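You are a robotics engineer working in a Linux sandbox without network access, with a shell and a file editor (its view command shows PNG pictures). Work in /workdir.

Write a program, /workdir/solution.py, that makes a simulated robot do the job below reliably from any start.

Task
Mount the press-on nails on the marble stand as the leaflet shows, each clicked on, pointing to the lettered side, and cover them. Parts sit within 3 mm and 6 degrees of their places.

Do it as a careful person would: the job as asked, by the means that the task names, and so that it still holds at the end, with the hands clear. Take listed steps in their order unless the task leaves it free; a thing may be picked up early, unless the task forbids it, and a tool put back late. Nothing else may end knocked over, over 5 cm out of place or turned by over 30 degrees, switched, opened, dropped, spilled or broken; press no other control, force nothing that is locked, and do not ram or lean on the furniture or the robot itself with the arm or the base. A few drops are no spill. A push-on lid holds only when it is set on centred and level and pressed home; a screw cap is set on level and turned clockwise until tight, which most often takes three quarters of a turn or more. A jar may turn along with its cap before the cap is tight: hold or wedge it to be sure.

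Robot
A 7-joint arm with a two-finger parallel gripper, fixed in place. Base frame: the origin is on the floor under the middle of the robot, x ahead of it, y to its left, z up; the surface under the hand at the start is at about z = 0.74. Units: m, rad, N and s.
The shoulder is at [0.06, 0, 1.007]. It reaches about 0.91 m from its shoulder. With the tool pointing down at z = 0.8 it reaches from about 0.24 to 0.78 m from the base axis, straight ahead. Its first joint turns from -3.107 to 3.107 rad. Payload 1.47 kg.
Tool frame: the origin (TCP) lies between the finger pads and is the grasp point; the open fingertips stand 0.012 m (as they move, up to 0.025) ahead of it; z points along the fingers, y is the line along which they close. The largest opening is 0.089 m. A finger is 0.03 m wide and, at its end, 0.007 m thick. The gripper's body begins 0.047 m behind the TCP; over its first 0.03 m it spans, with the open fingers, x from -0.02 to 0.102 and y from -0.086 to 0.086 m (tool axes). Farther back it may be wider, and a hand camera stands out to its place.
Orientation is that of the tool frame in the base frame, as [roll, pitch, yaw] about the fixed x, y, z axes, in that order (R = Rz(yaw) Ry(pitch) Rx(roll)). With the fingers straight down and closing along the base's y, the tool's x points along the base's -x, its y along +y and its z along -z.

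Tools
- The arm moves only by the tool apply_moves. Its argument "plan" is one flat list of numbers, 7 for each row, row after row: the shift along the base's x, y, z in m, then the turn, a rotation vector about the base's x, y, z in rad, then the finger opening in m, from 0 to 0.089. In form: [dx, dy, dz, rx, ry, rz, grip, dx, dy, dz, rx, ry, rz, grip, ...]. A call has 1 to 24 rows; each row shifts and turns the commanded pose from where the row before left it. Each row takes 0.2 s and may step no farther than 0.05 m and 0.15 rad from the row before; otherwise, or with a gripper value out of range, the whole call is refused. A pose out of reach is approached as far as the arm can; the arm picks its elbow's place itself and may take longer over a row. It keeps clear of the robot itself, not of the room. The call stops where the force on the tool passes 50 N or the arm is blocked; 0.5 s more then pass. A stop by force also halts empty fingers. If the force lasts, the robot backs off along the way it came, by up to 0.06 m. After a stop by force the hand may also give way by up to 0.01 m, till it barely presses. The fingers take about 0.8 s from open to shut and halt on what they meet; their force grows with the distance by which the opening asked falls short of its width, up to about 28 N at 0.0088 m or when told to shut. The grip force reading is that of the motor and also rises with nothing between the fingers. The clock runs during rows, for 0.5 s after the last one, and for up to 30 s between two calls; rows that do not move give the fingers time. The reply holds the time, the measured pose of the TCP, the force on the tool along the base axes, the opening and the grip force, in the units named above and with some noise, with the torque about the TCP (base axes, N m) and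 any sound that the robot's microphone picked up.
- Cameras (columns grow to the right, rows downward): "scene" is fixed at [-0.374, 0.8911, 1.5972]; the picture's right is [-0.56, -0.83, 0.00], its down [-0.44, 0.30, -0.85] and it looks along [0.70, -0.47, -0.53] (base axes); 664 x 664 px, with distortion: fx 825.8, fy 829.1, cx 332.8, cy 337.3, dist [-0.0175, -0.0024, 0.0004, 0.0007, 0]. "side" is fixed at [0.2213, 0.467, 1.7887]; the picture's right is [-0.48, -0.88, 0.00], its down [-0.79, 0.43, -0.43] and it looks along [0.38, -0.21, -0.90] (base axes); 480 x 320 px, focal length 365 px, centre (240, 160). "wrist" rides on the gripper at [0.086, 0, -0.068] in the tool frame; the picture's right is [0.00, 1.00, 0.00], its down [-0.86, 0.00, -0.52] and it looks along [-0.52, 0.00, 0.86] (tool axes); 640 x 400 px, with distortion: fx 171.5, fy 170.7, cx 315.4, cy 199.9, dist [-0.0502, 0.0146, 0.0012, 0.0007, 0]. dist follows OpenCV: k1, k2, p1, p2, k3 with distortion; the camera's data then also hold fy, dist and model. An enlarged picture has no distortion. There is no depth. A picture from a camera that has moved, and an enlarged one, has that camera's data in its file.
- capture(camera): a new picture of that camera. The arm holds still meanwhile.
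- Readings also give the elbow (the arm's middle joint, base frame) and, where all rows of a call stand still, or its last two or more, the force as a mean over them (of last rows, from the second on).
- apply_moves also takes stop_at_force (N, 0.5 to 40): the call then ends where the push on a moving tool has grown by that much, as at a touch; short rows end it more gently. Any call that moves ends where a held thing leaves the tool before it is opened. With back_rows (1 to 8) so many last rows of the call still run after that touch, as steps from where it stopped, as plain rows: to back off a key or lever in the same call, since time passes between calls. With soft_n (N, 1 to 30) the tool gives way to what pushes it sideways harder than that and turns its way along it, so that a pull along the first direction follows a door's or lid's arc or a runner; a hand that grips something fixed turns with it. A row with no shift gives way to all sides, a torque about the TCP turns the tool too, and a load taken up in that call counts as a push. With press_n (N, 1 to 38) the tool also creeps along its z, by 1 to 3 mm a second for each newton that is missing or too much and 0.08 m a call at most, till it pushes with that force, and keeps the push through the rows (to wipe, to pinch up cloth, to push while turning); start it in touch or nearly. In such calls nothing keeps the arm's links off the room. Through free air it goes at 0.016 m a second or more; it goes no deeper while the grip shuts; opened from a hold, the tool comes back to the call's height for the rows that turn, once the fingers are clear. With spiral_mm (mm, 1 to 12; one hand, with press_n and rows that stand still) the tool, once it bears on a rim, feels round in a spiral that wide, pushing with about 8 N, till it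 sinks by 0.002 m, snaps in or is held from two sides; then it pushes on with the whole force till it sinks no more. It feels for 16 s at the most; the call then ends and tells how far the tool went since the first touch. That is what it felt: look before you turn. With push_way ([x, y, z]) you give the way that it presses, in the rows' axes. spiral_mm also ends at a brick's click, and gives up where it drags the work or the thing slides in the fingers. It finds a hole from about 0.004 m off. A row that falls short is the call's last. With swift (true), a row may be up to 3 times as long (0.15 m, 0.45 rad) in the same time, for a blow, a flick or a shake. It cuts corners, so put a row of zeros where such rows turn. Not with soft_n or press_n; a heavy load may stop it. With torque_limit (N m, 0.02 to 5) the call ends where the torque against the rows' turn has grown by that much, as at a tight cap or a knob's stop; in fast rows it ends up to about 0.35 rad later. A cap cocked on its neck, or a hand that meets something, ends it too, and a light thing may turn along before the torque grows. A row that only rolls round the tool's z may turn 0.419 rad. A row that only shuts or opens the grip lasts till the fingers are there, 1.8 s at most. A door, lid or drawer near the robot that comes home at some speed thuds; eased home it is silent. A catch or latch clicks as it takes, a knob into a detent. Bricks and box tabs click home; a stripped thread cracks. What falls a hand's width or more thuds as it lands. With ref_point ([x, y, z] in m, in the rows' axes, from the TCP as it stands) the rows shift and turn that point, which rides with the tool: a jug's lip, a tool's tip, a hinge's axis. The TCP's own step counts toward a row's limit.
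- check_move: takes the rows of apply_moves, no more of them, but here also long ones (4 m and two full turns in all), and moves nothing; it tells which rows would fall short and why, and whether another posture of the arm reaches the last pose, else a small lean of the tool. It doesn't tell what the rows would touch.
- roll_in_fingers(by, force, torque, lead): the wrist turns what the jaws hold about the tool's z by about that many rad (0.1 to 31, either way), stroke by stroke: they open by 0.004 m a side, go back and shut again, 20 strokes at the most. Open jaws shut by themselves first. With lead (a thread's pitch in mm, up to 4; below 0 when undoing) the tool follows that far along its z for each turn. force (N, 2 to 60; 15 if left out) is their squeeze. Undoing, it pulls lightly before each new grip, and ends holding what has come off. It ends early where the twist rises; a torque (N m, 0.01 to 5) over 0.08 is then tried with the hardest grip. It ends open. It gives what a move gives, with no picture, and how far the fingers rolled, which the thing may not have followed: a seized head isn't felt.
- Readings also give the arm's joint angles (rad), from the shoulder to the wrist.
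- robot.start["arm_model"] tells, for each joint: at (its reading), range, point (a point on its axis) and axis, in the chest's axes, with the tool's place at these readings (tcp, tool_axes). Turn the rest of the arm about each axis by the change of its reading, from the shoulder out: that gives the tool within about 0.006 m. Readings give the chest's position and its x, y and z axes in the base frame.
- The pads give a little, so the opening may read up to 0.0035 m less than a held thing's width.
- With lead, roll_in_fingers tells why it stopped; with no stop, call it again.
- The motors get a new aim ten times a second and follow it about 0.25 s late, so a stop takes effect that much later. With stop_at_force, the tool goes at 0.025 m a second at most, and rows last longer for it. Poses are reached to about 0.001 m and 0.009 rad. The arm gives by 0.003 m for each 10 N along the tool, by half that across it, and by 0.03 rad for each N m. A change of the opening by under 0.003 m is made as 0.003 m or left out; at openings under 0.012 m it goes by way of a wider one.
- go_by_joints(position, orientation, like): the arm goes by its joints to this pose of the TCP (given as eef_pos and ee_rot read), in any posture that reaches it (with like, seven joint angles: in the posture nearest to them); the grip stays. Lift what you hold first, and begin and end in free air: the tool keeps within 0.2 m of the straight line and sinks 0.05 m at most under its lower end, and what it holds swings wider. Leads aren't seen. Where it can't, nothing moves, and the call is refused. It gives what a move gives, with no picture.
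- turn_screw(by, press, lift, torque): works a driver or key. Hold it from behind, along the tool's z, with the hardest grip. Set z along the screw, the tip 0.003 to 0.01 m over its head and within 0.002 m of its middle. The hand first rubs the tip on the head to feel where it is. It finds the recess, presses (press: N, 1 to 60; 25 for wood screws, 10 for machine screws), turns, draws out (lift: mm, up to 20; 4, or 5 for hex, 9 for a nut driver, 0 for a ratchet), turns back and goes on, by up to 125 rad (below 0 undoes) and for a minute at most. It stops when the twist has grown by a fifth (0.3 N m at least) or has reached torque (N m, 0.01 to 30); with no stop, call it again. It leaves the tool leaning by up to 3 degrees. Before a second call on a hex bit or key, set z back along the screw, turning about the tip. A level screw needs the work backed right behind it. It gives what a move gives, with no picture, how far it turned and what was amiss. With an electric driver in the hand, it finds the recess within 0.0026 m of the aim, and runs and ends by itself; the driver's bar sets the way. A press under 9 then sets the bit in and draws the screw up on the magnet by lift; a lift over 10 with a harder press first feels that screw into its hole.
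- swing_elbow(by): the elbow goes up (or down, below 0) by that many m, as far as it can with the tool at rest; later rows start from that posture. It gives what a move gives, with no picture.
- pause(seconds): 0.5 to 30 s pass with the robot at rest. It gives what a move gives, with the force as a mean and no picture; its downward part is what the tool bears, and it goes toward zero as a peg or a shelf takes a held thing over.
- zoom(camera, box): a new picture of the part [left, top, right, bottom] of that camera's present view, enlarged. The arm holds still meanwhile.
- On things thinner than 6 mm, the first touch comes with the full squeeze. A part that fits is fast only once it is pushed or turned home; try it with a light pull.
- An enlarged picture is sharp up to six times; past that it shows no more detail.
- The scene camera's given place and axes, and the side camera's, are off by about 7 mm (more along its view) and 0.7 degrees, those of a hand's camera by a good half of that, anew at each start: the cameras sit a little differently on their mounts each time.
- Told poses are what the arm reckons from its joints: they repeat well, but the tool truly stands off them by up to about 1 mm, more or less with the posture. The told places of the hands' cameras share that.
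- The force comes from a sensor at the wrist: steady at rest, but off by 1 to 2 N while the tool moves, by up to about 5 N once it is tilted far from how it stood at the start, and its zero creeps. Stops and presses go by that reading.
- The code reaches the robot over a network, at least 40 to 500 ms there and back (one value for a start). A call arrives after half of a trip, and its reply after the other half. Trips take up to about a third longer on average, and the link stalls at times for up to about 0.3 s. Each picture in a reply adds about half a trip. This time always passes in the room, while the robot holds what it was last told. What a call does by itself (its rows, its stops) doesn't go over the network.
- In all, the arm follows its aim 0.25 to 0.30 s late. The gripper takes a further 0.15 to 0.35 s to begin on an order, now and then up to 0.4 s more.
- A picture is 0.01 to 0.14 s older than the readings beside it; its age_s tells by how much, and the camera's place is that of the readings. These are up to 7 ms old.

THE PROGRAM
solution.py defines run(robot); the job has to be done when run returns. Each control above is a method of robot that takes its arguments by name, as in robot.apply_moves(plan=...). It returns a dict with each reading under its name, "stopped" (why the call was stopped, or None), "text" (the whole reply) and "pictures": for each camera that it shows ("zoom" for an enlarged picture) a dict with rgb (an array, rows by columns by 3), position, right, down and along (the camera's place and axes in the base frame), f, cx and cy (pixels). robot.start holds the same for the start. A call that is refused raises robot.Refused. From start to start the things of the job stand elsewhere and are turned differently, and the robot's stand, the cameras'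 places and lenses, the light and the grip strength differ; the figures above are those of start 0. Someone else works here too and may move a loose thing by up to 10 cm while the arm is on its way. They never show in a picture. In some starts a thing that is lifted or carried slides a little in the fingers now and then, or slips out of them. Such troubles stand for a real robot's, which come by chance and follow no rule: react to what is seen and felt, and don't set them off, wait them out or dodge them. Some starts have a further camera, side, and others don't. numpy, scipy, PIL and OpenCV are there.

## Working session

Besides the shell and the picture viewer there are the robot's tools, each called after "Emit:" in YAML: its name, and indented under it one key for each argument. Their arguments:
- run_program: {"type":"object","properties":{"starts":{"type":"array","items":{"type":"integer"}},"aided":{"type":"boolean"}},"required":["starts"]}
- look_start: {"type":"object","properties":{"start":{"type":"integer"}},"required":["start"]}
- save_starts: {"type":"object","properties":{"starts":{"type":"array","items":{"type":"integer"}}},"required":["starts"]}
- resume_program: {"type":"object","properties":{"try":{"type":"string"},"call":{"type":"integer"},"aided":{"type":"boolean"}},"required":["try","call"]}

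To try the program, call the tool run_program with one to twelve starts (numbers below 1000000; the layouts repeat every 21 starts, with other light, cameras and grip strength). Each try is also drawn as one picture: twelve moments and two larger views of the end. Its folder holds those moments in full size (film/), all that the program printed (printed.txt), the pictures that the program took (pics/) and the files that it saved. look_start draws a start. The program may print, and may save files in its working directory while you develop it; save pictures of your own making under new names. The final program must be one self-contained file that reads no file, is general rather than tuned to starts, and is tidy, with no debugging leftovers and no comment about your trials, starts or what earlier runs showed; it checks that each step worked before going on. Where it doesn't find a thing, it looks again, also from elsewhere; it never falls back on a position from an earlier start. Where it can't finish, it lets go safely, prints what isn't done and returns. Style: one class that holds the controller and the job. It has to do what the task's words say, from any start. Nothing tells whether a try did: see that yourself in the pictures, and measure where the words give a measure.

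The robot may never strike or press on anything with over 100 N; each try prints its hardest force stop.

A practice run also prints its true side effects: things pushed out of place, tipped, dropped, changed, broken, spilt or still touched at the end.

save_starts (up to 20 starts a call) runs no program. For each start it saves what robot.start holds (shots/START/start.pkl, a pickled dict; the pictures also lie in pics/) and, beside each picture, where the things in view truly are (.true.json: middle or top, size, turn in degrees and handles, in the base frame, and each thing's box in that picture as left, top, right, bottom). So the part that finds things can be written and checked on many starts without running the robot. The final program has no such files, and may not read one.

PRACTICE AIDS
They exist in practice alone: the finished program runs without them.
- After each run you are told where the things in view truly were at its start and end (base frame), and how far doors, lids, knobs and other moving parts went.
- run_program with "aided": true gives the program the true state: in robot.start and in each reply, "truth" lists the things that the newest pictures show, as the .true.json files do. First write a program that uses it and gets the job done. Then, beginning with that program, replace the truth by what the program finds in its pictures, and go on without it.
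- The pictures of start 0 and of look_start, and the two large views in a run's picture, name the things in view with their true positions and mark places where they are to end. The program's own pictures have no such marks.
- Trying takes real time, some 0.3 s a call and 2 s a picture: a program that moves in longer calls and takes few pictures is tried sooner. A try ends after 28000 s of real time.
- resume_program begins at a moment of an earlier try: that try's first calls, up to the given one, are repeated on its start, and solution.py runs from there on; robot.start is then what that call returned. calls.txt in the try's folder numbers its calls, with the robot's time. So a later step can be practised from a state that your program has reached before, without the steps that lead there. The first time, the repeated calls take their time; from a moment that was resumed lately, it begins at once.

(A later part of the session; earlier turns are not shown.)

Emit:
run_program:
  starts: [2,5,11,15]
  aided: true

```text
start 2: the program ran to its end; ended at 905 s after 542 calls; force stops 0; side effects: none; picture: runs/022_start2/film.png
truly, at the start (base frame, m): marble nail stand middle [0.535, -0.011, 0.753], turned -86.0 degrees; nail tip holder middle [0.543, 0.24, 0.771], turned 101.0 degrees; nail tip holder middle [0.653, 0.208, 0.763], turned 3.0 degrees; nail tip holder middle [0.519, 0.283, 0.771], turned -90.0 degrees; nail tip holder middle [0.745, 0.258, 0.763], turned 96.0 degrees; nail tip holder middle [0.62, 0.435, 0.763], turned -67.0 degrees; clear dust cover middle [0.642, -0.001, 0.782], turned -92.0 degrees; red press-on nail middle [0.767, -0.256, 0.748], turned 135.0 degrees; pink press-on nail middle [0.454, -0.118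, 0.748], turned -8.0 degrees; white press-on nail middle [0.576, -0.413, 0.756], turned -144.0 degrees; purple press-on nail middle [0.545, -0.295, 0.756], turned -92.0 degrees; blue press-on nail middle [0.533, -0.227, 0.754], turned -140.0 degrees; tip holder board middle [0.529, 0.283, 0.744], turned -90.0 degrees; nail display leaflet middle [0.813, 0.002, 0.873], turned -82.0 degrees
truly, at the end (base frame, m): marble nail stand middle [0.535, -0.011, 0.753], turned -86.0 degrees; nail tip holder middle [0.543, 0.24, 0.771], turned 101.0 degrees; nail tip holder middle [0.653, 0.208, 0.763], turned 3.0 degrees; nail tip holder middle [0.519, 0.283, 0.771], turned -90.0 degrees; nail tip holder middle [0.745, 0.258, 0.763], turned 96.0 degrees; nail tip holder middle [0.62, 0.435, 0.763], turned -67.0 degrees; clear dust cover middle [0.679, -0.029, 0.768], turned -92.0 degrees; red press-on nail middle [0.767, -0.256, 0.748], turned 135.0 degrees; pink press-on nail middle [0.454, -0.118, 0.748], turned -8.0 degrees; white press-on nail middle [0.576, -0.413, 0.756], turned -144.0 degrees; purple press-on nail middle [0.545, -0.295, 0.756], turned -92.0 degrees; blue press-on nail middle [0.533, -0.227, 0.754], turned -140.0 degrees; nail display leaflet middle [0.814, 0.002, 0.873], turned -82.0 degrees; tip holder board middle [0.529, 0.283, 0.744], turned -90.0 degrees; nail tip board middle [0.557, -0.295, 0.747], turned -92.0 degrees
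truly, parts that move: noodle press thickness dial turns from 0 (shut) to 100 (open) degrees: 0 at the start, 0 to 0 on the way, 0 at the end
forced drop
Setback: the cover was dropped on purpose.
forced drop
Setback: the cover was dropped on purpose.
Setback: the hand met something on its way.
Setback: the hand met something on its way.
Setback: the cover is no longer where it was.
Setback: the hand met something on its way.
Setback: the cover is no longer where it was.
Not done: cover.
t 905 calls 540 pics 103 cpu 91

start 5: the program ran to its end; ended at 664 s after 526 calls; force stops 0; side effects: none; picture: runs/022_start5/film.png
truly, at the start (base frame, m): marble nail stand middle [0.532, 0.048, 0.753], turned -89.0 degrees; nail tip holder middle [0.692, 0.312, 0.763], turned -61.0 degrees; nail tip holder middle [0.365, 0.298, 0.763], turned -172.0 degrees; nail tip holder middle [0.54, 0.355, 0.771], turned -90.0 degrees; nail tip holder middle [0.452, 0.37, 0.763], turned 173.0 degrees; nail tip holder middle [0.678, 0.453, 0.763], turned -114.0 degrees; clear dust cover middle [0.65, 0.056, 0.782], turned -90.0 degrees; red press-on nail middle [0.745, -0.234, 0.748], turned 156.0 degrees; pink press-on nail middle [0.418, -0.085, 0.748], turned 179.0 degrees; white press-on nail middle [0.631, -0.177, 0.748], turned 146.0 degrees; purple press-on nail middle [0.538, -0.245, 0.756], turned -90.0 degrees; blue press-on nail middle [0.58, -0.164, 0.754], turned 110.0 degrees; nail tip board middle [0.55, -0.245, 0.747], turned -90.0 degrees
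truly, at the end (base frame, m): marble nail stand middle [0.532, 0.048, 0.753], turned -89.0 degrees; nail tip holder middle [0.692, 0.312, 0.763], turned -61.0 degrees; nail tip holder middle [0.365, 0.298, 0.763], turned -172.0 degrees; nail tip holder middle [0.54, 0.355, 0.771], turned -90.0 degrees; nail tip holder middle [0.452, 0.37, 0.763], turned 173.0 degrees; nail tip holder middle [0.678, 0.453, 0.763], turned -114.0 degrees; clear dust cover middle [0.61, 0.057, 0.775], turned 91.0 degrees; red press-on nail middle [0.745, -0.234, 0.748], turned 156.0 degrees; pink press-on nail middle [0.418, -0.085, 0.748], turned 179.0 degrees; white press-on nail middle [0.631, -0.177, 0.748], turned 146.0 degrees; purple press-on nail middle [0.538, -0.245, 0.756], turned -90.0 degrees; blue press-on nail middle [0.58, -0.164, 0.754], turned 110.0 degrees; nail display leaflet middle [0.799, 0.052, 0.873], turned -89.0 degrees; nail tip board middle [0.55, -0.245, 0.747], turned -90.0 degrees; tip holder board middle [0.55, 0.355, 0.744], turned -90.0 degrees
truly, parts that move: noodle press thickness dial turns from 0 (shut) to 100 (open) degrees: 0 at the start, 0 to 0 on the way, 0 at the end
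forced drop
Setback: the cover was dropped on purpose.
forced drop
Setback: the cover was dropped on purpose.
forced drop
Setback: the cover was dropped on purpose.
Setback: the cover was in the way of the fingers.
Setback: the cover is no longer where it was.
Setback: the cover is no longer where it was.
Setback: the cover is no longer where it was.
Setback: the cover is no longer where it was.
Setback: the cover is no longer where it was.
Setback: the cover is no longer where it was.
Not done: cover.
t 664 calls 524 pics 107 cpu 82

start 11: the program ran to its end; ended at 739 s after 581 calls; force stops 0; side effects: none; picture: runs/022_start11/film.png
truly, at the start (base frame, m): marble nail stand middle [0.527, 0.055, 0.753], turned -84.0 degrees; nail tip holder middle [0.748, 0.484, 0.763], turned 82.0 degrees; nail tip holder middle [0.449, 0.359, 0.763], turned -137.0 degrees; nail tip holder middle [0.575, 0.34, 0.771], turned -87.0 degrees; nail tip holder middle [0.734, 0.274, 0.763], turned 99.0 degrees; nail tip holder middle [0.585, 0.565, 0.763], turned -79.0 degrees; clear dust cover middle [0.629, 0.067, 0.782], turned -89.0 degrees; red press-on nail middle [0.67, -0.376, 0.748], turned -102.0 degrees; pink press-on nail middle [0.579, -0.087, 0.748], turned 81.0 degrees; white press-on nail middle [0.622, -0.308, 0.748], turned 170.0 degrees; purple press-on nail middle [0.538, -0.245, 0.756], turned -90.0 degrees; blue press-on nail middle [0.616, -0.249, 0.746], turned -159.0 degrees; tip holder board middle [0.585, 0.341, 0.744], turned -87.0 degrees
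truly, at the end (base frame, m): marble nail stand middle [0.527, 0.055, 0.753], turned -84.0 degrees; nail tip holder middle [0.748, 0.484, 0.763], turned 82.0 degrees; nail tip holder middle [0.449, 0.359, 0.763], turned -137.0 degrees; nail tip holder middle [0.575, 0.34, 0.771], turned -87.0 degrees; nail tip holder middle [0.734, 0.274, 0.763], turned 99.0 degrees; nail tip holder middle [0.585, 0.565, 0.763], turned -79.0 degrees; clear dust cover middle [0.393, 0.094, 0.768], turned 86.0 degrees; red press-on nail middle [0.67, -0.376, 0.748], turned -102.0 degrees; pink press-on nail middle [0.543, -0.081, 0.748], turned -141.0 degrees; white press-on nail middle [0.622, -0.308, 0.748], turned 170.0 degrees; purple press-on nail middle [0.538, -0.245, 0.756], turned -90.0 degrees; blue press-on nail middle [0.616, -0.249, 0.746], turned -159.0 degrees; tip holder board middle [0.585, 0.341, 0.744], turned -87.0 degrees; nail display leaflet middle [0.789, 0.026, 0.873], turned -90.0 degrees
truly, parts that move: noodle press thickness dial turns from 0 (shut) to 100 (open) degrees: 0 at the start, 0 to 0 on the way, 0 at the end
forced drop
Setback: the cover was dropped on purpose.
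forced drop
Setback: the cover was dropped on purpose.
forced drop
Setback: the cover was dropped on purpose.
Setback: the arm was held up on its way.
Setback: the arm was held up on its way.
Setback: the arm was held up on its way.
Setback: the arm was held up on its way.
Setback: the arm was held up on its way.
Setback: the arm was held up on its way.
Setback: the arm was held up on its way.
Not done: cover.
t 739 calls 561 pics 86 cpu 67

start 15: the program ran to its end; ended at 612 s after 449 calls; force stops 1, the hardest at 194 N; side effects: none; picture: runs/022_start15/film.png
truly, at the start (base frame, m): marble nail stand middle [0.54, 0.019, 0.753], turned -91.0 degrees; nail tip holder middle [0.38, 0.286, 0.763], turned -110.0 degrees; nail tip holder middle [0.679, 0.194, 0.763], turned -123.0 degrees; nail tip holder middle [0.561, 0.303, 0.771], turned -89.0 degrees; nail tip holder middle [0.661, 0.434, 0.763], turned -147.0 degrees; nail tip holder middle [0.545, 0.39, 0.771], turned 88.0 degrees; clear dust cover middle [0.642, 0.01, 0.782], turned -99.0 degrees; red press-on nail middle [0.663, -0.531, 0.748], turned -89.0 degrees; pink press-on nail middle [0.616, -0.207, 0.748], turned 28.0 degrees; white press-on nail middle [0.701, -0.284, 0.748], turned -82.0 degrees; purple press-on nail middle [0.538, -0.295, 0.756], turned -90.0 degrees; blue press-on nail middle [0.551, -0.141, 0.747], turned 122.0 degrees; nail tip board middle [0.55, -0.295, 0.747], turned -90.0 degrees
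truly, at the end (base frame, m): marble nail stand middle [0.54, 0.019, 0.753], turned -91.0 degrees; nail tip holder middle [0.38, 0.286, 0.763], turned -110.0 degrees; nail tip holder middle [0.675, 0.197, 0.763], turned -118.0 degrees; nail tip holder middle [0.561, 0.303, 0.771], turned -89.0 degrees; nail tip holder middle [0.661, 0.434, 0.763], turned -147.0 degrees; nail tip holder middle [0.545, 0.39, 0.771], turned 88.0 degrees; clear dust cover middle [0.722, 0.109, 0.768], turned 86.0 degrees; red press-on nail middle [0.663, -0.531, 0.748], turned -89.0 degrees; pink press-on nail middle [0.616, -0.207, 0.748], turned 28.0 degrees; white press-on nail middle [0.701, -0.284, 0.748], turned -82.0 degrees; purple press-on nail middle [0.538, -0.295, 0.756], turned -90.0 degrees; blue press-on nail middle [0.551, -0.141, 0.747], turned 122.0 degrees; nail display leaflet middle [0.838, 0.005, 0.873], turned -99.0 degrees; tip holder board middle [0.571, 0.303, 0.744], turned -89.0 degrees; noodle press thickness dial middle [1.098, 0.34, 0.89], turned to 0.0 degrees (shut 0.0, open 100.0)
truly, parts that move: noodle press thickness dial turns from 0 (shut) to 100 (open) degrees: 0 at the start, 0 to 0 on the way, 0 at the end
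forced drop
Setback: the cover was dropped on purpose.
Setback: the hand met something on its way.
Setback: the arm was held up on its way.
Setback: the hand met something on its way.
Not done: cover.
t 612 calls 446 pics 75 cpu 73
```

```bash
cd /workdir; n=$(grep -n "CHAOS drop <cover" runs/022_start15/log.txt | tail -1 | cut -d: -f1); sed -n "$n,\$p" runs/022_start15/log.txt | sed -E 's/ +/ /g; s/\[ /[/g' | grep -v "recognise\|refit\| fit " | cut -c1-175 | head -90
```

```text
 257.6 #199 CHAOS drop <cover [631.2 45.5 820.4] rpy[19.3 -0. -93.7] s0.85>
 258.9 #200 ! thud [600.1 47.1 910. ] [0.7 -0.4 0.7] w40.0
 261.1 #202 SETBACK the cover was dropped on purpose
 261.1 #202 let_go
 261.1 #202 search
 267.3 #207 inspect [cover] [731.8 41.6 789.8]
 271.4 #211 face_cover v44 <cover [660.4 44.2 767.8] rpy[90. 0. 82.9] s0.00> w0.76 d [-4.86 0.64 0. ] [-0. 0. 82.9]
 271.4 #211 mount <cover [660.4 44.2 767.8] rpy[90. 0. 82.9] s0.00>
 271.4 #211 plan <cover [660.4 44.2 767.8] rpy[90. 0. 82.9] s0.00>
 271.4 #211 make_room <cover [660.4 44.2 767.8] rpy[90. 0. 82.9] s0.00>
 271.4 #211 nudge <cover [660.4 44.2 767.8] rpy[90. 0. 82.9] s0.00>
 290.3 #223 reach 7s [678.8 -94.9 767.2] err [1.18 -0. 0.3 ] [-0.02 0.19 -0.24]
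 292.7 #224 ! None row 8: F changed by as much as was ask [686. -76.7 766.6] [0.3 -0.5 0.1] w0.0
 297.6 #227 inspect [cover] [744.4 57. 767.8]
 300.9 #231 search
 307.7 #237 inspect [cover] [740. 63.3 789.8]
 311.3 #241 face_cover v48 <cover [667.8 67.3 767.8] rpy[90. 0. 83.4] s0.00> w0.83 d [-3.67 0.46 0. ] [0. 0. 83.4]
 311.3 #241 mount <cover [667.8 67.3 767.8] rpy[90. 0. 83.4] s0.00>
 311.3 #241 plan <cover [667.8 67.3 767.8] rpy[90. 0. 83.4] s0.00>
 311.3 #241 make_room <cover [667.8 67.3 767.8] rpy[90. 0. 83.4] s0.00>
 311.3 #241 nudge <cover [667.8 67.3 767.8] rpy[90. 0. 83.4] s0.00>
 327.4 #250 reach 6s [686.2 -71.5 770.2] err [0.34 0.18 0.4 ] [-0.19 -0.35 -0.07]
 329.2 #251 ! None row 6: F changed by as much as was ask [691.5 -60.1 772. ] [-0.2 -0.3 0.1] w0.0
 334.7 #254 inspect [cover] [751.8 80.7 767.8]
 338.8 #258 search
 346.4 #264 inspect [cover] [744.3 75.5 789.8]
 351.3 #269 face_cover v52 <cover [671.5 77.5 767.8] rpy[90. 0. 83.7] s0.00> w0.83 d [-3.93 -0.05 0. ] [-0. 0. 83.7]
 351.3 #269 mount <cover [671.5 77.5 767.8] rpy[90. 0. 83.7] s0.00>
 351.3 #269 plan <cover [671.5 77.5 767.8] rpy[90. 0. 83.7] s0.00>
 351.3 #269 make_room <cover [671.5 77.5 767.8] rpy[90. 0. 83.7] s0.00>
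 351.3 #269 nudge <cover [671.5 77.5 767.8] rpy[90. 0. 83.7] s0.00>
 364.7 #275 ! None row 2: F changed by as much as was ask [689.9 -61.2 770.1] [-0.4 -1.2 1.7] w0.0
 369.8 #280 reach 7s [689.8 -61.1 767.2] err [0.52 0.02 2.2 ] [0.08 -0.04 -0.3 ]
 370.9 #281 ! None row 2: F changed by as much as was ask [690.9 -60. 769.2] [-0.2 -0.3 0.2] w0.0
 375.2 #284 inspect [cover] [752. 83. 767.8]
 379.2 #288 search
 386.9 #294 inspect [cover] [745.2 79.5 789.8]
 391.8 #299 face_cover v56 <cover [672.1 81.1 767.8] rpy[90. 0. 84.] s0.00> w0.79 d [-3.88 0.41 0. ] [0. 0. 84.]
 391.8 #299 mount <cover [672.1 81.1 767.8] rpy[90. 0. 84.] s0.00>
 391.8 #299 plan <cover [672.1 81.1 767.8] rpy[90. 0. 84.] s0.00>
 391.8 #299 make_room <cover [672.1 81.1 767.8] rpy[90. 0. 84.] s0.00>
 391.8 #299 nudge <cover [672.1 81.1 767.8] rpy[90. 0. 84.] s0.00>
 405.1 #306 reach 3s [690.4 -57.2 770.2] err [-0.29 -0.36 0.4 ] [-0.11 -0.2 0.16]
 406.8 #307 ! None row 5: F changed by as much as was ask [693.7 -49.1 770.7] [-0.5 -0.7 1.9] w0.0
 411.7 #310 inspect [cover] [752.7 87.1 767.8]
 414.9 #314 search
 421.8 #320 inspect [cover] [746.7 88.5 789.8]
 426.7 #325 face_cover v60 <cover [673.6 88.9 767.8] rpy[90. 0. 85.1] s0.00> w0.92 d [-3.89 0.34 0. ] [0. 0. 85.1]
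 426.7 #325 mount <cover [673.6 88.9 767.8] rpy[90. 0. 85.1] s0.00>
 426.7 #325 plan <cover [673.6 88.9 767.8] rpy[90. 0. 85.1] s0.00>
 426.7 #325 make_room <cover [673.6 88.9 767.8] rpy[90. 0. 85.1] s0.00>
 426.7 #325 nudge <cover [673.6 88.9 767.8] rpy[90. 0. 85.1] s0.00>
 440.1 #332 reach 3s [691.7 -48.6 770.2] err [0.01 -0.06 0.6 ] [-0.28 -0.13 0.04]
 441.7 #333 ! None row 5: F changed by as much as was ask [694.5 -42.5 770.5] [0.1 -0.6 0.3] w0.0
 446.8 #336 inspect [cover] [754.2 96.3 767.8]
 450.0 #340 search
 457.0 #346 inspect [cover] [748.3 96.2 789.8]
 461.9 #351 face_cover v64 <cover [674.9 96.6 767.8] rpy[90. 0. 85.5] s0.00> w0.93 d [-4.05 0.82 0. ] [-0. 0. 85.5]
 461.9 #351 mount <cover [674.9 96.6 767.8] rpy[90. 0. 85.5] s0.00>
 461.9 #351 plan <cover [674.9 96.6 767.8] rpy[90. 0. 85.5] s0.00>
 461.9 #351 make_room <cover [674.9 96.6 767.8] rpy[90. 0. 85.5] s0.00>
 461.9 #351 nudge <cover [674.9 96.6 767.8] rpy[90. 0. 85.5] s0.00>
 474.5 #357 ! None row 2: F changed by as much as was ask [694.1 -41.2 770.6] [-0.4 -0.5 0.6] w0.0
 474.5 #357 SETBACK the hand met something on its way
 474.5 #357 SETBACK the hand met something on its way
 474.5 #357 SETBACK the hand met something on its way
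 474.5 #357 let_go
 474.5 #357 search
 483.1 #363 inspect [cover] [747.3 97.2 789.8]
 486.7 #367 face_cover v67 <cover [675.4 96.3 767.8] rpy[90. 0. 84.9] s0.00> w0.83 d [-4.97 -0.57 0. ] [0. 0. 84.9]
 486.7 #367 mount <cover [675.4 96.3 767.8] rpy[90. 0. 84.9] s0.00>
 486.7 #367 plan <cover [675.4 96.3 767.8] rpy[90. 0. 84.9] s0.00>
 486.7 #367 make_room <cover [675.4 96.3 767.8] rpy[90. 0. 84.9] s0.00>
 486.7 #367 nudge <cover [675.4 96.3 767.8] rpy[90. 0. 84.9] s0.00>
 504.0 #378 reach 7s [693.5 -41.4 770.2] err [0.17 -0.21 0.2 ] [0.01 -0.19 -0.47]
 505.8 #379 ! None row 6: F changed by as much as was ask [698.2 -33.1 770.6] [-0.2 -0.1 0.2] w0.0
 510.8 #382 inspect [cover] [756. 103.5 767.8]
 514.7 #386 search
 522.3 #392 inspect [cover] [749.9 105.7 789.8]
 527.2 #397 face_cover v71 <cover [676.6 104.6 767.8] rpy[90. 0. 86.4] s0.00> w0.90 d [-3.89 0.28 0. ] [-0. 0. 86.4]
 527.2 #397 mount <cover [676.6 104.6 767.8] rpy[90. 0. 86.4] s0.00>
 527.2 #397 plan <cover [676.6 104.6 767.8] rpy[90. 0. 86.4] s0.00>
 527.2 #397 make_room <cover [676.6 104.6 767.8] rpy[90. 0. 86.4] s0.00>
 527.2 #397 nudge <cover [676.6 104.6 767.8] rpy[90. 0. 86.4] s0.00>
 547.2 #406 ! None F passed its limit at 194 N (the readi [742.5 227.9 812.6] [0.4 1.1 3.6] w2.8
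 547.2 #406 retreat
 554.4 #409 SETBACK the arm was held up on its way
 554.4 #409 SETBACK the arm was held up on its way
 554.4 #409 SETBACK the arm was held up on its way
 554.4 #409 let_go
```

View /workdir/runs/022_start15/film.png

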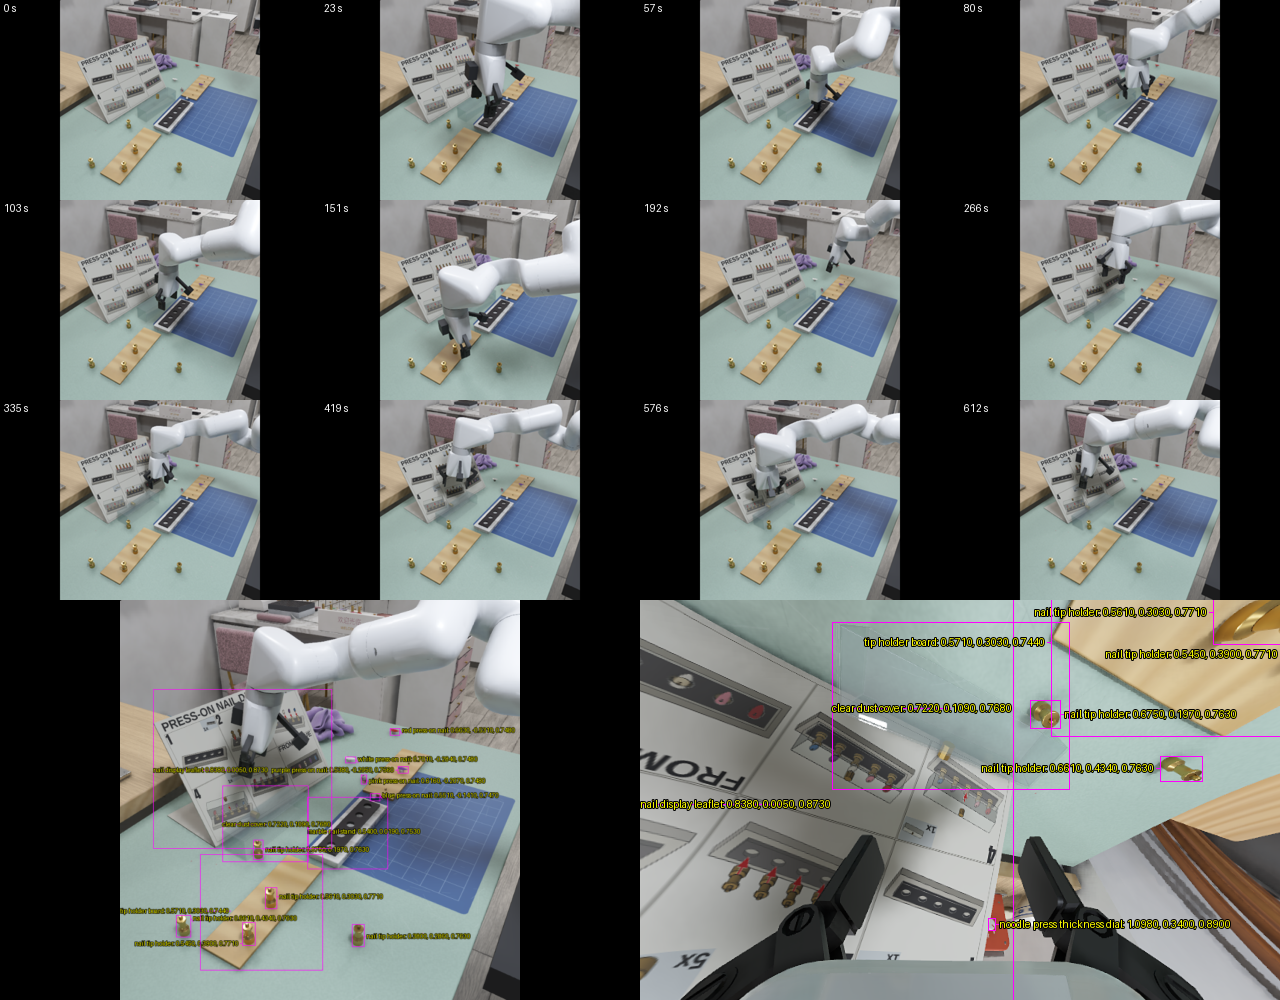

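```bash
cd /workdir; for s in 2 5 11; do echo == $s; n=$(grep -n "CHAOS drop <cover" runs/022_start$s/log.txt | tail -1 | cut -d: -f1); sed -n "$n,\$p" runs/022_start$s/log.txt | sed -E 's/ +/ /g; s/\[ /[/g' | grep -v "refit\| fit \|let_go\| mount\| plan\|search\|make_room\|inspect\|shift" | uniq | cut -c1-200 | head -22; done
```

```text
== 2
 482.8 #301 CHAOS drop <cover [575.1 -6.5 839.1] rpy[-24.8 0. -106.6] s0.86>
 488.1 #304 SETBACK the cover was dropped on purpose
 509.6 #318 recognise [v59 v60] <cover [732.8 -66.5 712.5] rpy[-3.8 5.1 -24.4] s0.32> d [24.24 -24.36 16.62] 
 509.6 #318 recognise [v59 v60] <cover [765. -91.6 724.1] rpy[31.2 -4.2 -132.7] s0.27> d [22.91 -21.39 17.71] 
 509.6 #319 face_cover v61 <cover [637.6 -41.7 767.7] rpy[90. 0. 90.5] s0.00> w1.08 d [-4.7 -0.04 0. ] [0. 0. 90.5]
 509.6 #319 nudge <cover [637.6 -41.7 767.7] rpy[90. 0. 90.5] s0.00>
 535.0 #328 ! None row 2: F changed by as much as was ask [645.6 90.1 779.6] [-0.2 -0.2 0.4] w0.0
 535.0 #328 SETBACK the hand met something on its way
 552.7 #340 recognise [v63 v64] <cover [734.8 -23.3 719.1] rpy[-0.1 1.9 2.2] s0.12> d [19.98 18.66 21.19] 
 552.7 #340 recognise [v63 v64] <cover [782.4 -14.8 729.2] rpy[34.6 5.5 -87. ] s0.14> d [22.84 18.68 17.75] 
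 552.7 #341 face_cover v65 <cover [639.8 -44.5 767.7] rpy[90. 0. 90.4] s0.00> w0.79 d [-7.48 -2.57 0. ] [0. 0. 90.4]
 552.7 #341 nudge <cover [639.8 -44.5 767.7] rpy[90. 0. 90.4] s0.00>
 575.4 #349 reach 4s [670.9 -179.8 770.1] err [-0.4 0.2 0.4] [-0.05 0.14 0.3 ]
 595.1 #361 recognise [v66 v67] <cover [739.5 -11.2 718.4] rpy[-0.1 0.3 -8.8] s0.08> d [19.13 18.06 24.75] 
 595.1 #361 recognise [v66 v67] <cover [778.1 -11.6 732.6] rpy[32. -1. -89.9] s0.22> d [17.49 18.59 27.56] 
 595.1 #362 face_cover v68 <cover [641.7 -29.9 767.7] rpy[90. 0. 91.4] s0.00> w0.78 d [-4.72 0.92 0. ] [0. 0. 91.4]
 595.1 #362 nudge <cover [641.7 -29.9 767.7] rpy[90. 0. 91.4] s0.00>
 613.1 #369 ! None row 2: F changed by as much as was ask [716.8 -153.1 787.2] [-0.1 -0.5 -0.1] w0.0
 613.1 #369 SETBACK the hand met something on its way
 626.7 #379 face_cover v71 <cover [512.3 -164. 767.7] rpy[90. 0. 90.1] s0.00> w0.55 d [-6. -2. 0.] [0. 0. 90.1]
 626.7 #379 -> grasp(w16.0 o28.0 tcp[609.3 -163.9 778.7] lean30 put-58 c2.6) cpu 1.2
 626.7 #379 pick <cover [512.3 -164. 767.7] rpy[90. 0. 90.1] s0.00> grasp(w16.0 o28.0 tcp[609.3 -163.9 778.7] lean30 put-58 c2.6)
== 5
 457.6 #364 CHAOS drop <cover [557.3 63.6 833.3] rpy[32.5 0. -87.2] s0.84>
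 461.3 #367 SETBACK the cover was dropped on purpose
 474.4 #380 recognise [v67 v68] <cover [647.5 26.7 689.1] rpy[-24.7 -3.5 -11.9] s0.30> d [-0.06 -14.86 -29.93] 
 474.4 #380 recognise [v67 v68] <cover [655.7 25.4 699.6] rpy[27.3 11. 170.9] s0.45> d [-1.35 -11.68 -22.08] 
 474.4 #381 face_cover v69 <cover [578.2 57.5 767.8] rpy[90. 0. 92.9] s0.00> w0.66 d [4.6 -1.76 0. ] [0. 0. 92.9]
 474.4 #381 -> grasp(w16.0 o28.0 tcp[669.6 62.1 783.5] lean-18 put54 c4.0) cpu 0.9
 474.4 #381 pick <cover [578.2 57.5 767.8] rpy[90. 0. 92.9] s0.00> grasp(w16.0 o28.0 tcp[669.6 62.1 783.5] lean-18 put54 c4.0)
 487.4 #388 recognise [v70] <cover [570.2 59. 767.8] rpy[90. 0. 90.3] s0.38> d [-7.89 -1.91 0. ] dyaw -2.6
 487.4 #389 face_cover v71 <cover [570.7 58.2 767.8] rpy[90. 0. 90.9] s0.38> w0.54 d [0.4 0.01 0. ] [0. 0. 0.6]
 489.2 #390 ! None row 1: F changed by as much as was ask [667.3 60.8 812.2] [0.1 -0.1 -0.5] w28.1
 489.2 #390 SETBACK the cover was in the way of the fingers
 505.7 #403 recognise [v73 v74] <cover [633.4 77. 684. ] rpy[13.9 -0.9 17.3] s0.43> d [-5.04 1.95 -9.97] 
 505.7 #403 recognise [v73 v74] <cover [631. 77.4 684.2] rpy[14.7 0.4 19.1] s0.47> d [-5.01 1.99 -9.97] 
 505.7 #404 face_cover v75 <cover [556.4 49.4 767.8] rpy[90. 0. 90.3] s0.00> w0.91 d [-11.74 -6.6 0. ] [0. 0. 90.3]
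 505.7 #404 -> grasp(w16.0 o28.0 tcp[650.8 49.9 782.5] lean-18 put54 c4.9) cpu 0.9
 505.7 #404 pick <cover [556.4 49.4 767.8] rpy[90. 0. 90.3] s0.00> grasp(w16.0 o28.0 tcp[650.8 49.9 782.5] lean-18 put54 c4.9)
 520.6 #412 recognise [v76] <cover [562.6 54.5 767.8] rpy[90. 0. 92.8] s0.36> d [6.11 8.36 0. ] dyaw 2.5
 520.6 #413 face_cover v77 <cover [563.8 46.6 767.8] rpy[90. 0. 98.9] s0.36> w0.45 d [0.4 0.06 0. ] [-0. 0. 6.1]
 520.6 #413 SETBACK the cover is no longer where it was
 533.9 #425 recognise [v79 v80] <cover [623.2 28.8 701.6] rpy[-26.6 2.7 -15.2] s0.51> d [1.7 1.31 -1.99] 
 533.9 #425 recognise [v79 v80] <cover [622. 30.7 701.1] rpy[16.1 -20.1 -153.6] s0.53> d [1.69 1.25 -1.8 ] 
 533.9 #426 face_cover v81 <cover [565. 52.8 767.8] rpy[90. 0. 90.5] s0.00> w0.72 d [5.2 -5.51 0. ] [-0. 0. 90.5]
== 11
 568.9 #464 CHAOS drop <cover [484.4 51.6 816.2] rpy[24.5 0.2 -101.9] s0.81>
 572.4 #467 SETBACK the cover was dropped on purpose
 586.5 #480 recognise [v84 v85] <cover [343.7 106.7 692.7] rpy[7.6 9.4 9.8] s0.27> d [-3.27 -0.56 -9.34] 
 586.5 #480 recognise [v84 v85] <cover [321.8 67.5 712.2] rpy[36.6 -12.9 145.4] s0.35> d [-2.46 -2.9 -4.54] 
 586.5 #481 face_cover v86 <cover [435.3 90. 768.1] rpy[90. 0. -94.1] s0.00> w0.83 d [5.79 -0.4 0. ] [-0. -0. -94.1]
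 586.5 #481 -> grasp(w16.0 o28.0 tcp[335.5 97.2 767.3] lean-62 put26 c2.3) cpu 0.6
 586.5 #481 pick <cover [435.3 90. 768.1] rpy[90. 0. -94.1] s0.00> grasp(w16.0 o28.0 tcp[335.5 97.2 767.3] lean-62 put26 c2.3)
 600.3 #489 REFUSED go_by_joints it found no way there; nothing [0.16 -0.47 -0.53 2.71 0.92 0.74 -1.52] [-0.5 -1.28 1.13 2.81 1.78 0.74 -0.78] [0.44 -0.02 0.94] [0.42 0.2 0.99]
 603.3 #490 REFUSED go_by_joints it found no way there; nothing [0.24 -0.49 0.57 2.65 2.07 -0.13 -1.47] [-0.22 -1.23 2.23 2.99 2.51 0.06 -0.34] [0.42 0.2 0.99] [0.34 0.1 0.84]
 606.3 #491 retreat
 611.4 #494 SETBACK the arm was held up on its way
 611.4 #494 -> grasp(w16.0 o28.0 tcp[335.5 97.2 767.3] lean-62 put26 c2.7) cpu 0.6
 611.4 #494 pick <cover [435.3 90. 768.1] rpy[90. 0. -94.1] s0.00> grasp(w16.0 o28.0 tcp[335.5 97.2 767.3] lean-62 put26 c2.7)
 613.6 #496 REFUSED go_by_joints it found no way there; nothing [-1.26 -0.6 1.44 1.98 0.62 1.31 -2.39] [-0.77 -0.69 0.96 2.42 0.75 1.21 -2.22] [0.49 0.2 0.98] [0.4 0.15 0.95]
 615.9 #497 REFUSED go_by_joints it found no way there; nothing [-0.64 -0.59 0.88 2.44 0.66 1.14 -2.14] [-0.56 -0.84 0.73 2.6 0.77 1.21 -1.81] [0.4 0.15 0.95] [0.37 0.13 0.96]
 618.0 #498 REFUSED go_by_joints it found no way there; nothing [-0.27 -0.7 0.52 2.62 0.57 1.07 -1.64] [-0.37 -0.98 0.64 2.64 0.71 1.1 -1.15] [0.37 0.13 0.96] [0.37 0.15 1. ]
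 619.8 #499 REFUSED go_by_joints it found no way there; nothing [-0.24 -0.93 0.56 2.66 0.62 1.03 -1.06] [-0.17 -1.15 0.96 2.77 0.8 0.73 -0.3 ] [0.36 0.14 1. ] [0.36 0.21 0.99]
 622.3 #500 REFUSED go_by_joints it found no way there; nothing [0.11 -0.9 0.69 2.82 0.26 0.55 0.08] [-0.22 -1.23 2.23 2.99 2.51 0.06 -0.34] [0.36 0.21 0.99] [0.34 0.1 0.84]
 625.8 #501 retreat
 632.3 #504 SETBACK the arm was held up on its way
 632.3 #504 -> grasp(w16.0 o28.0 tcp[335.5 97.2 767.3] lean-62 put26 c4.7) cpu 0.6
 632.3 #504 pick <cover [435.3 90. 768.1] rpy[90. 0. -94.1] s0.00> grasp(w16.0 o28.0 tcp[335.5 97.2 767.3] lean-62 put26 c4.7)
```

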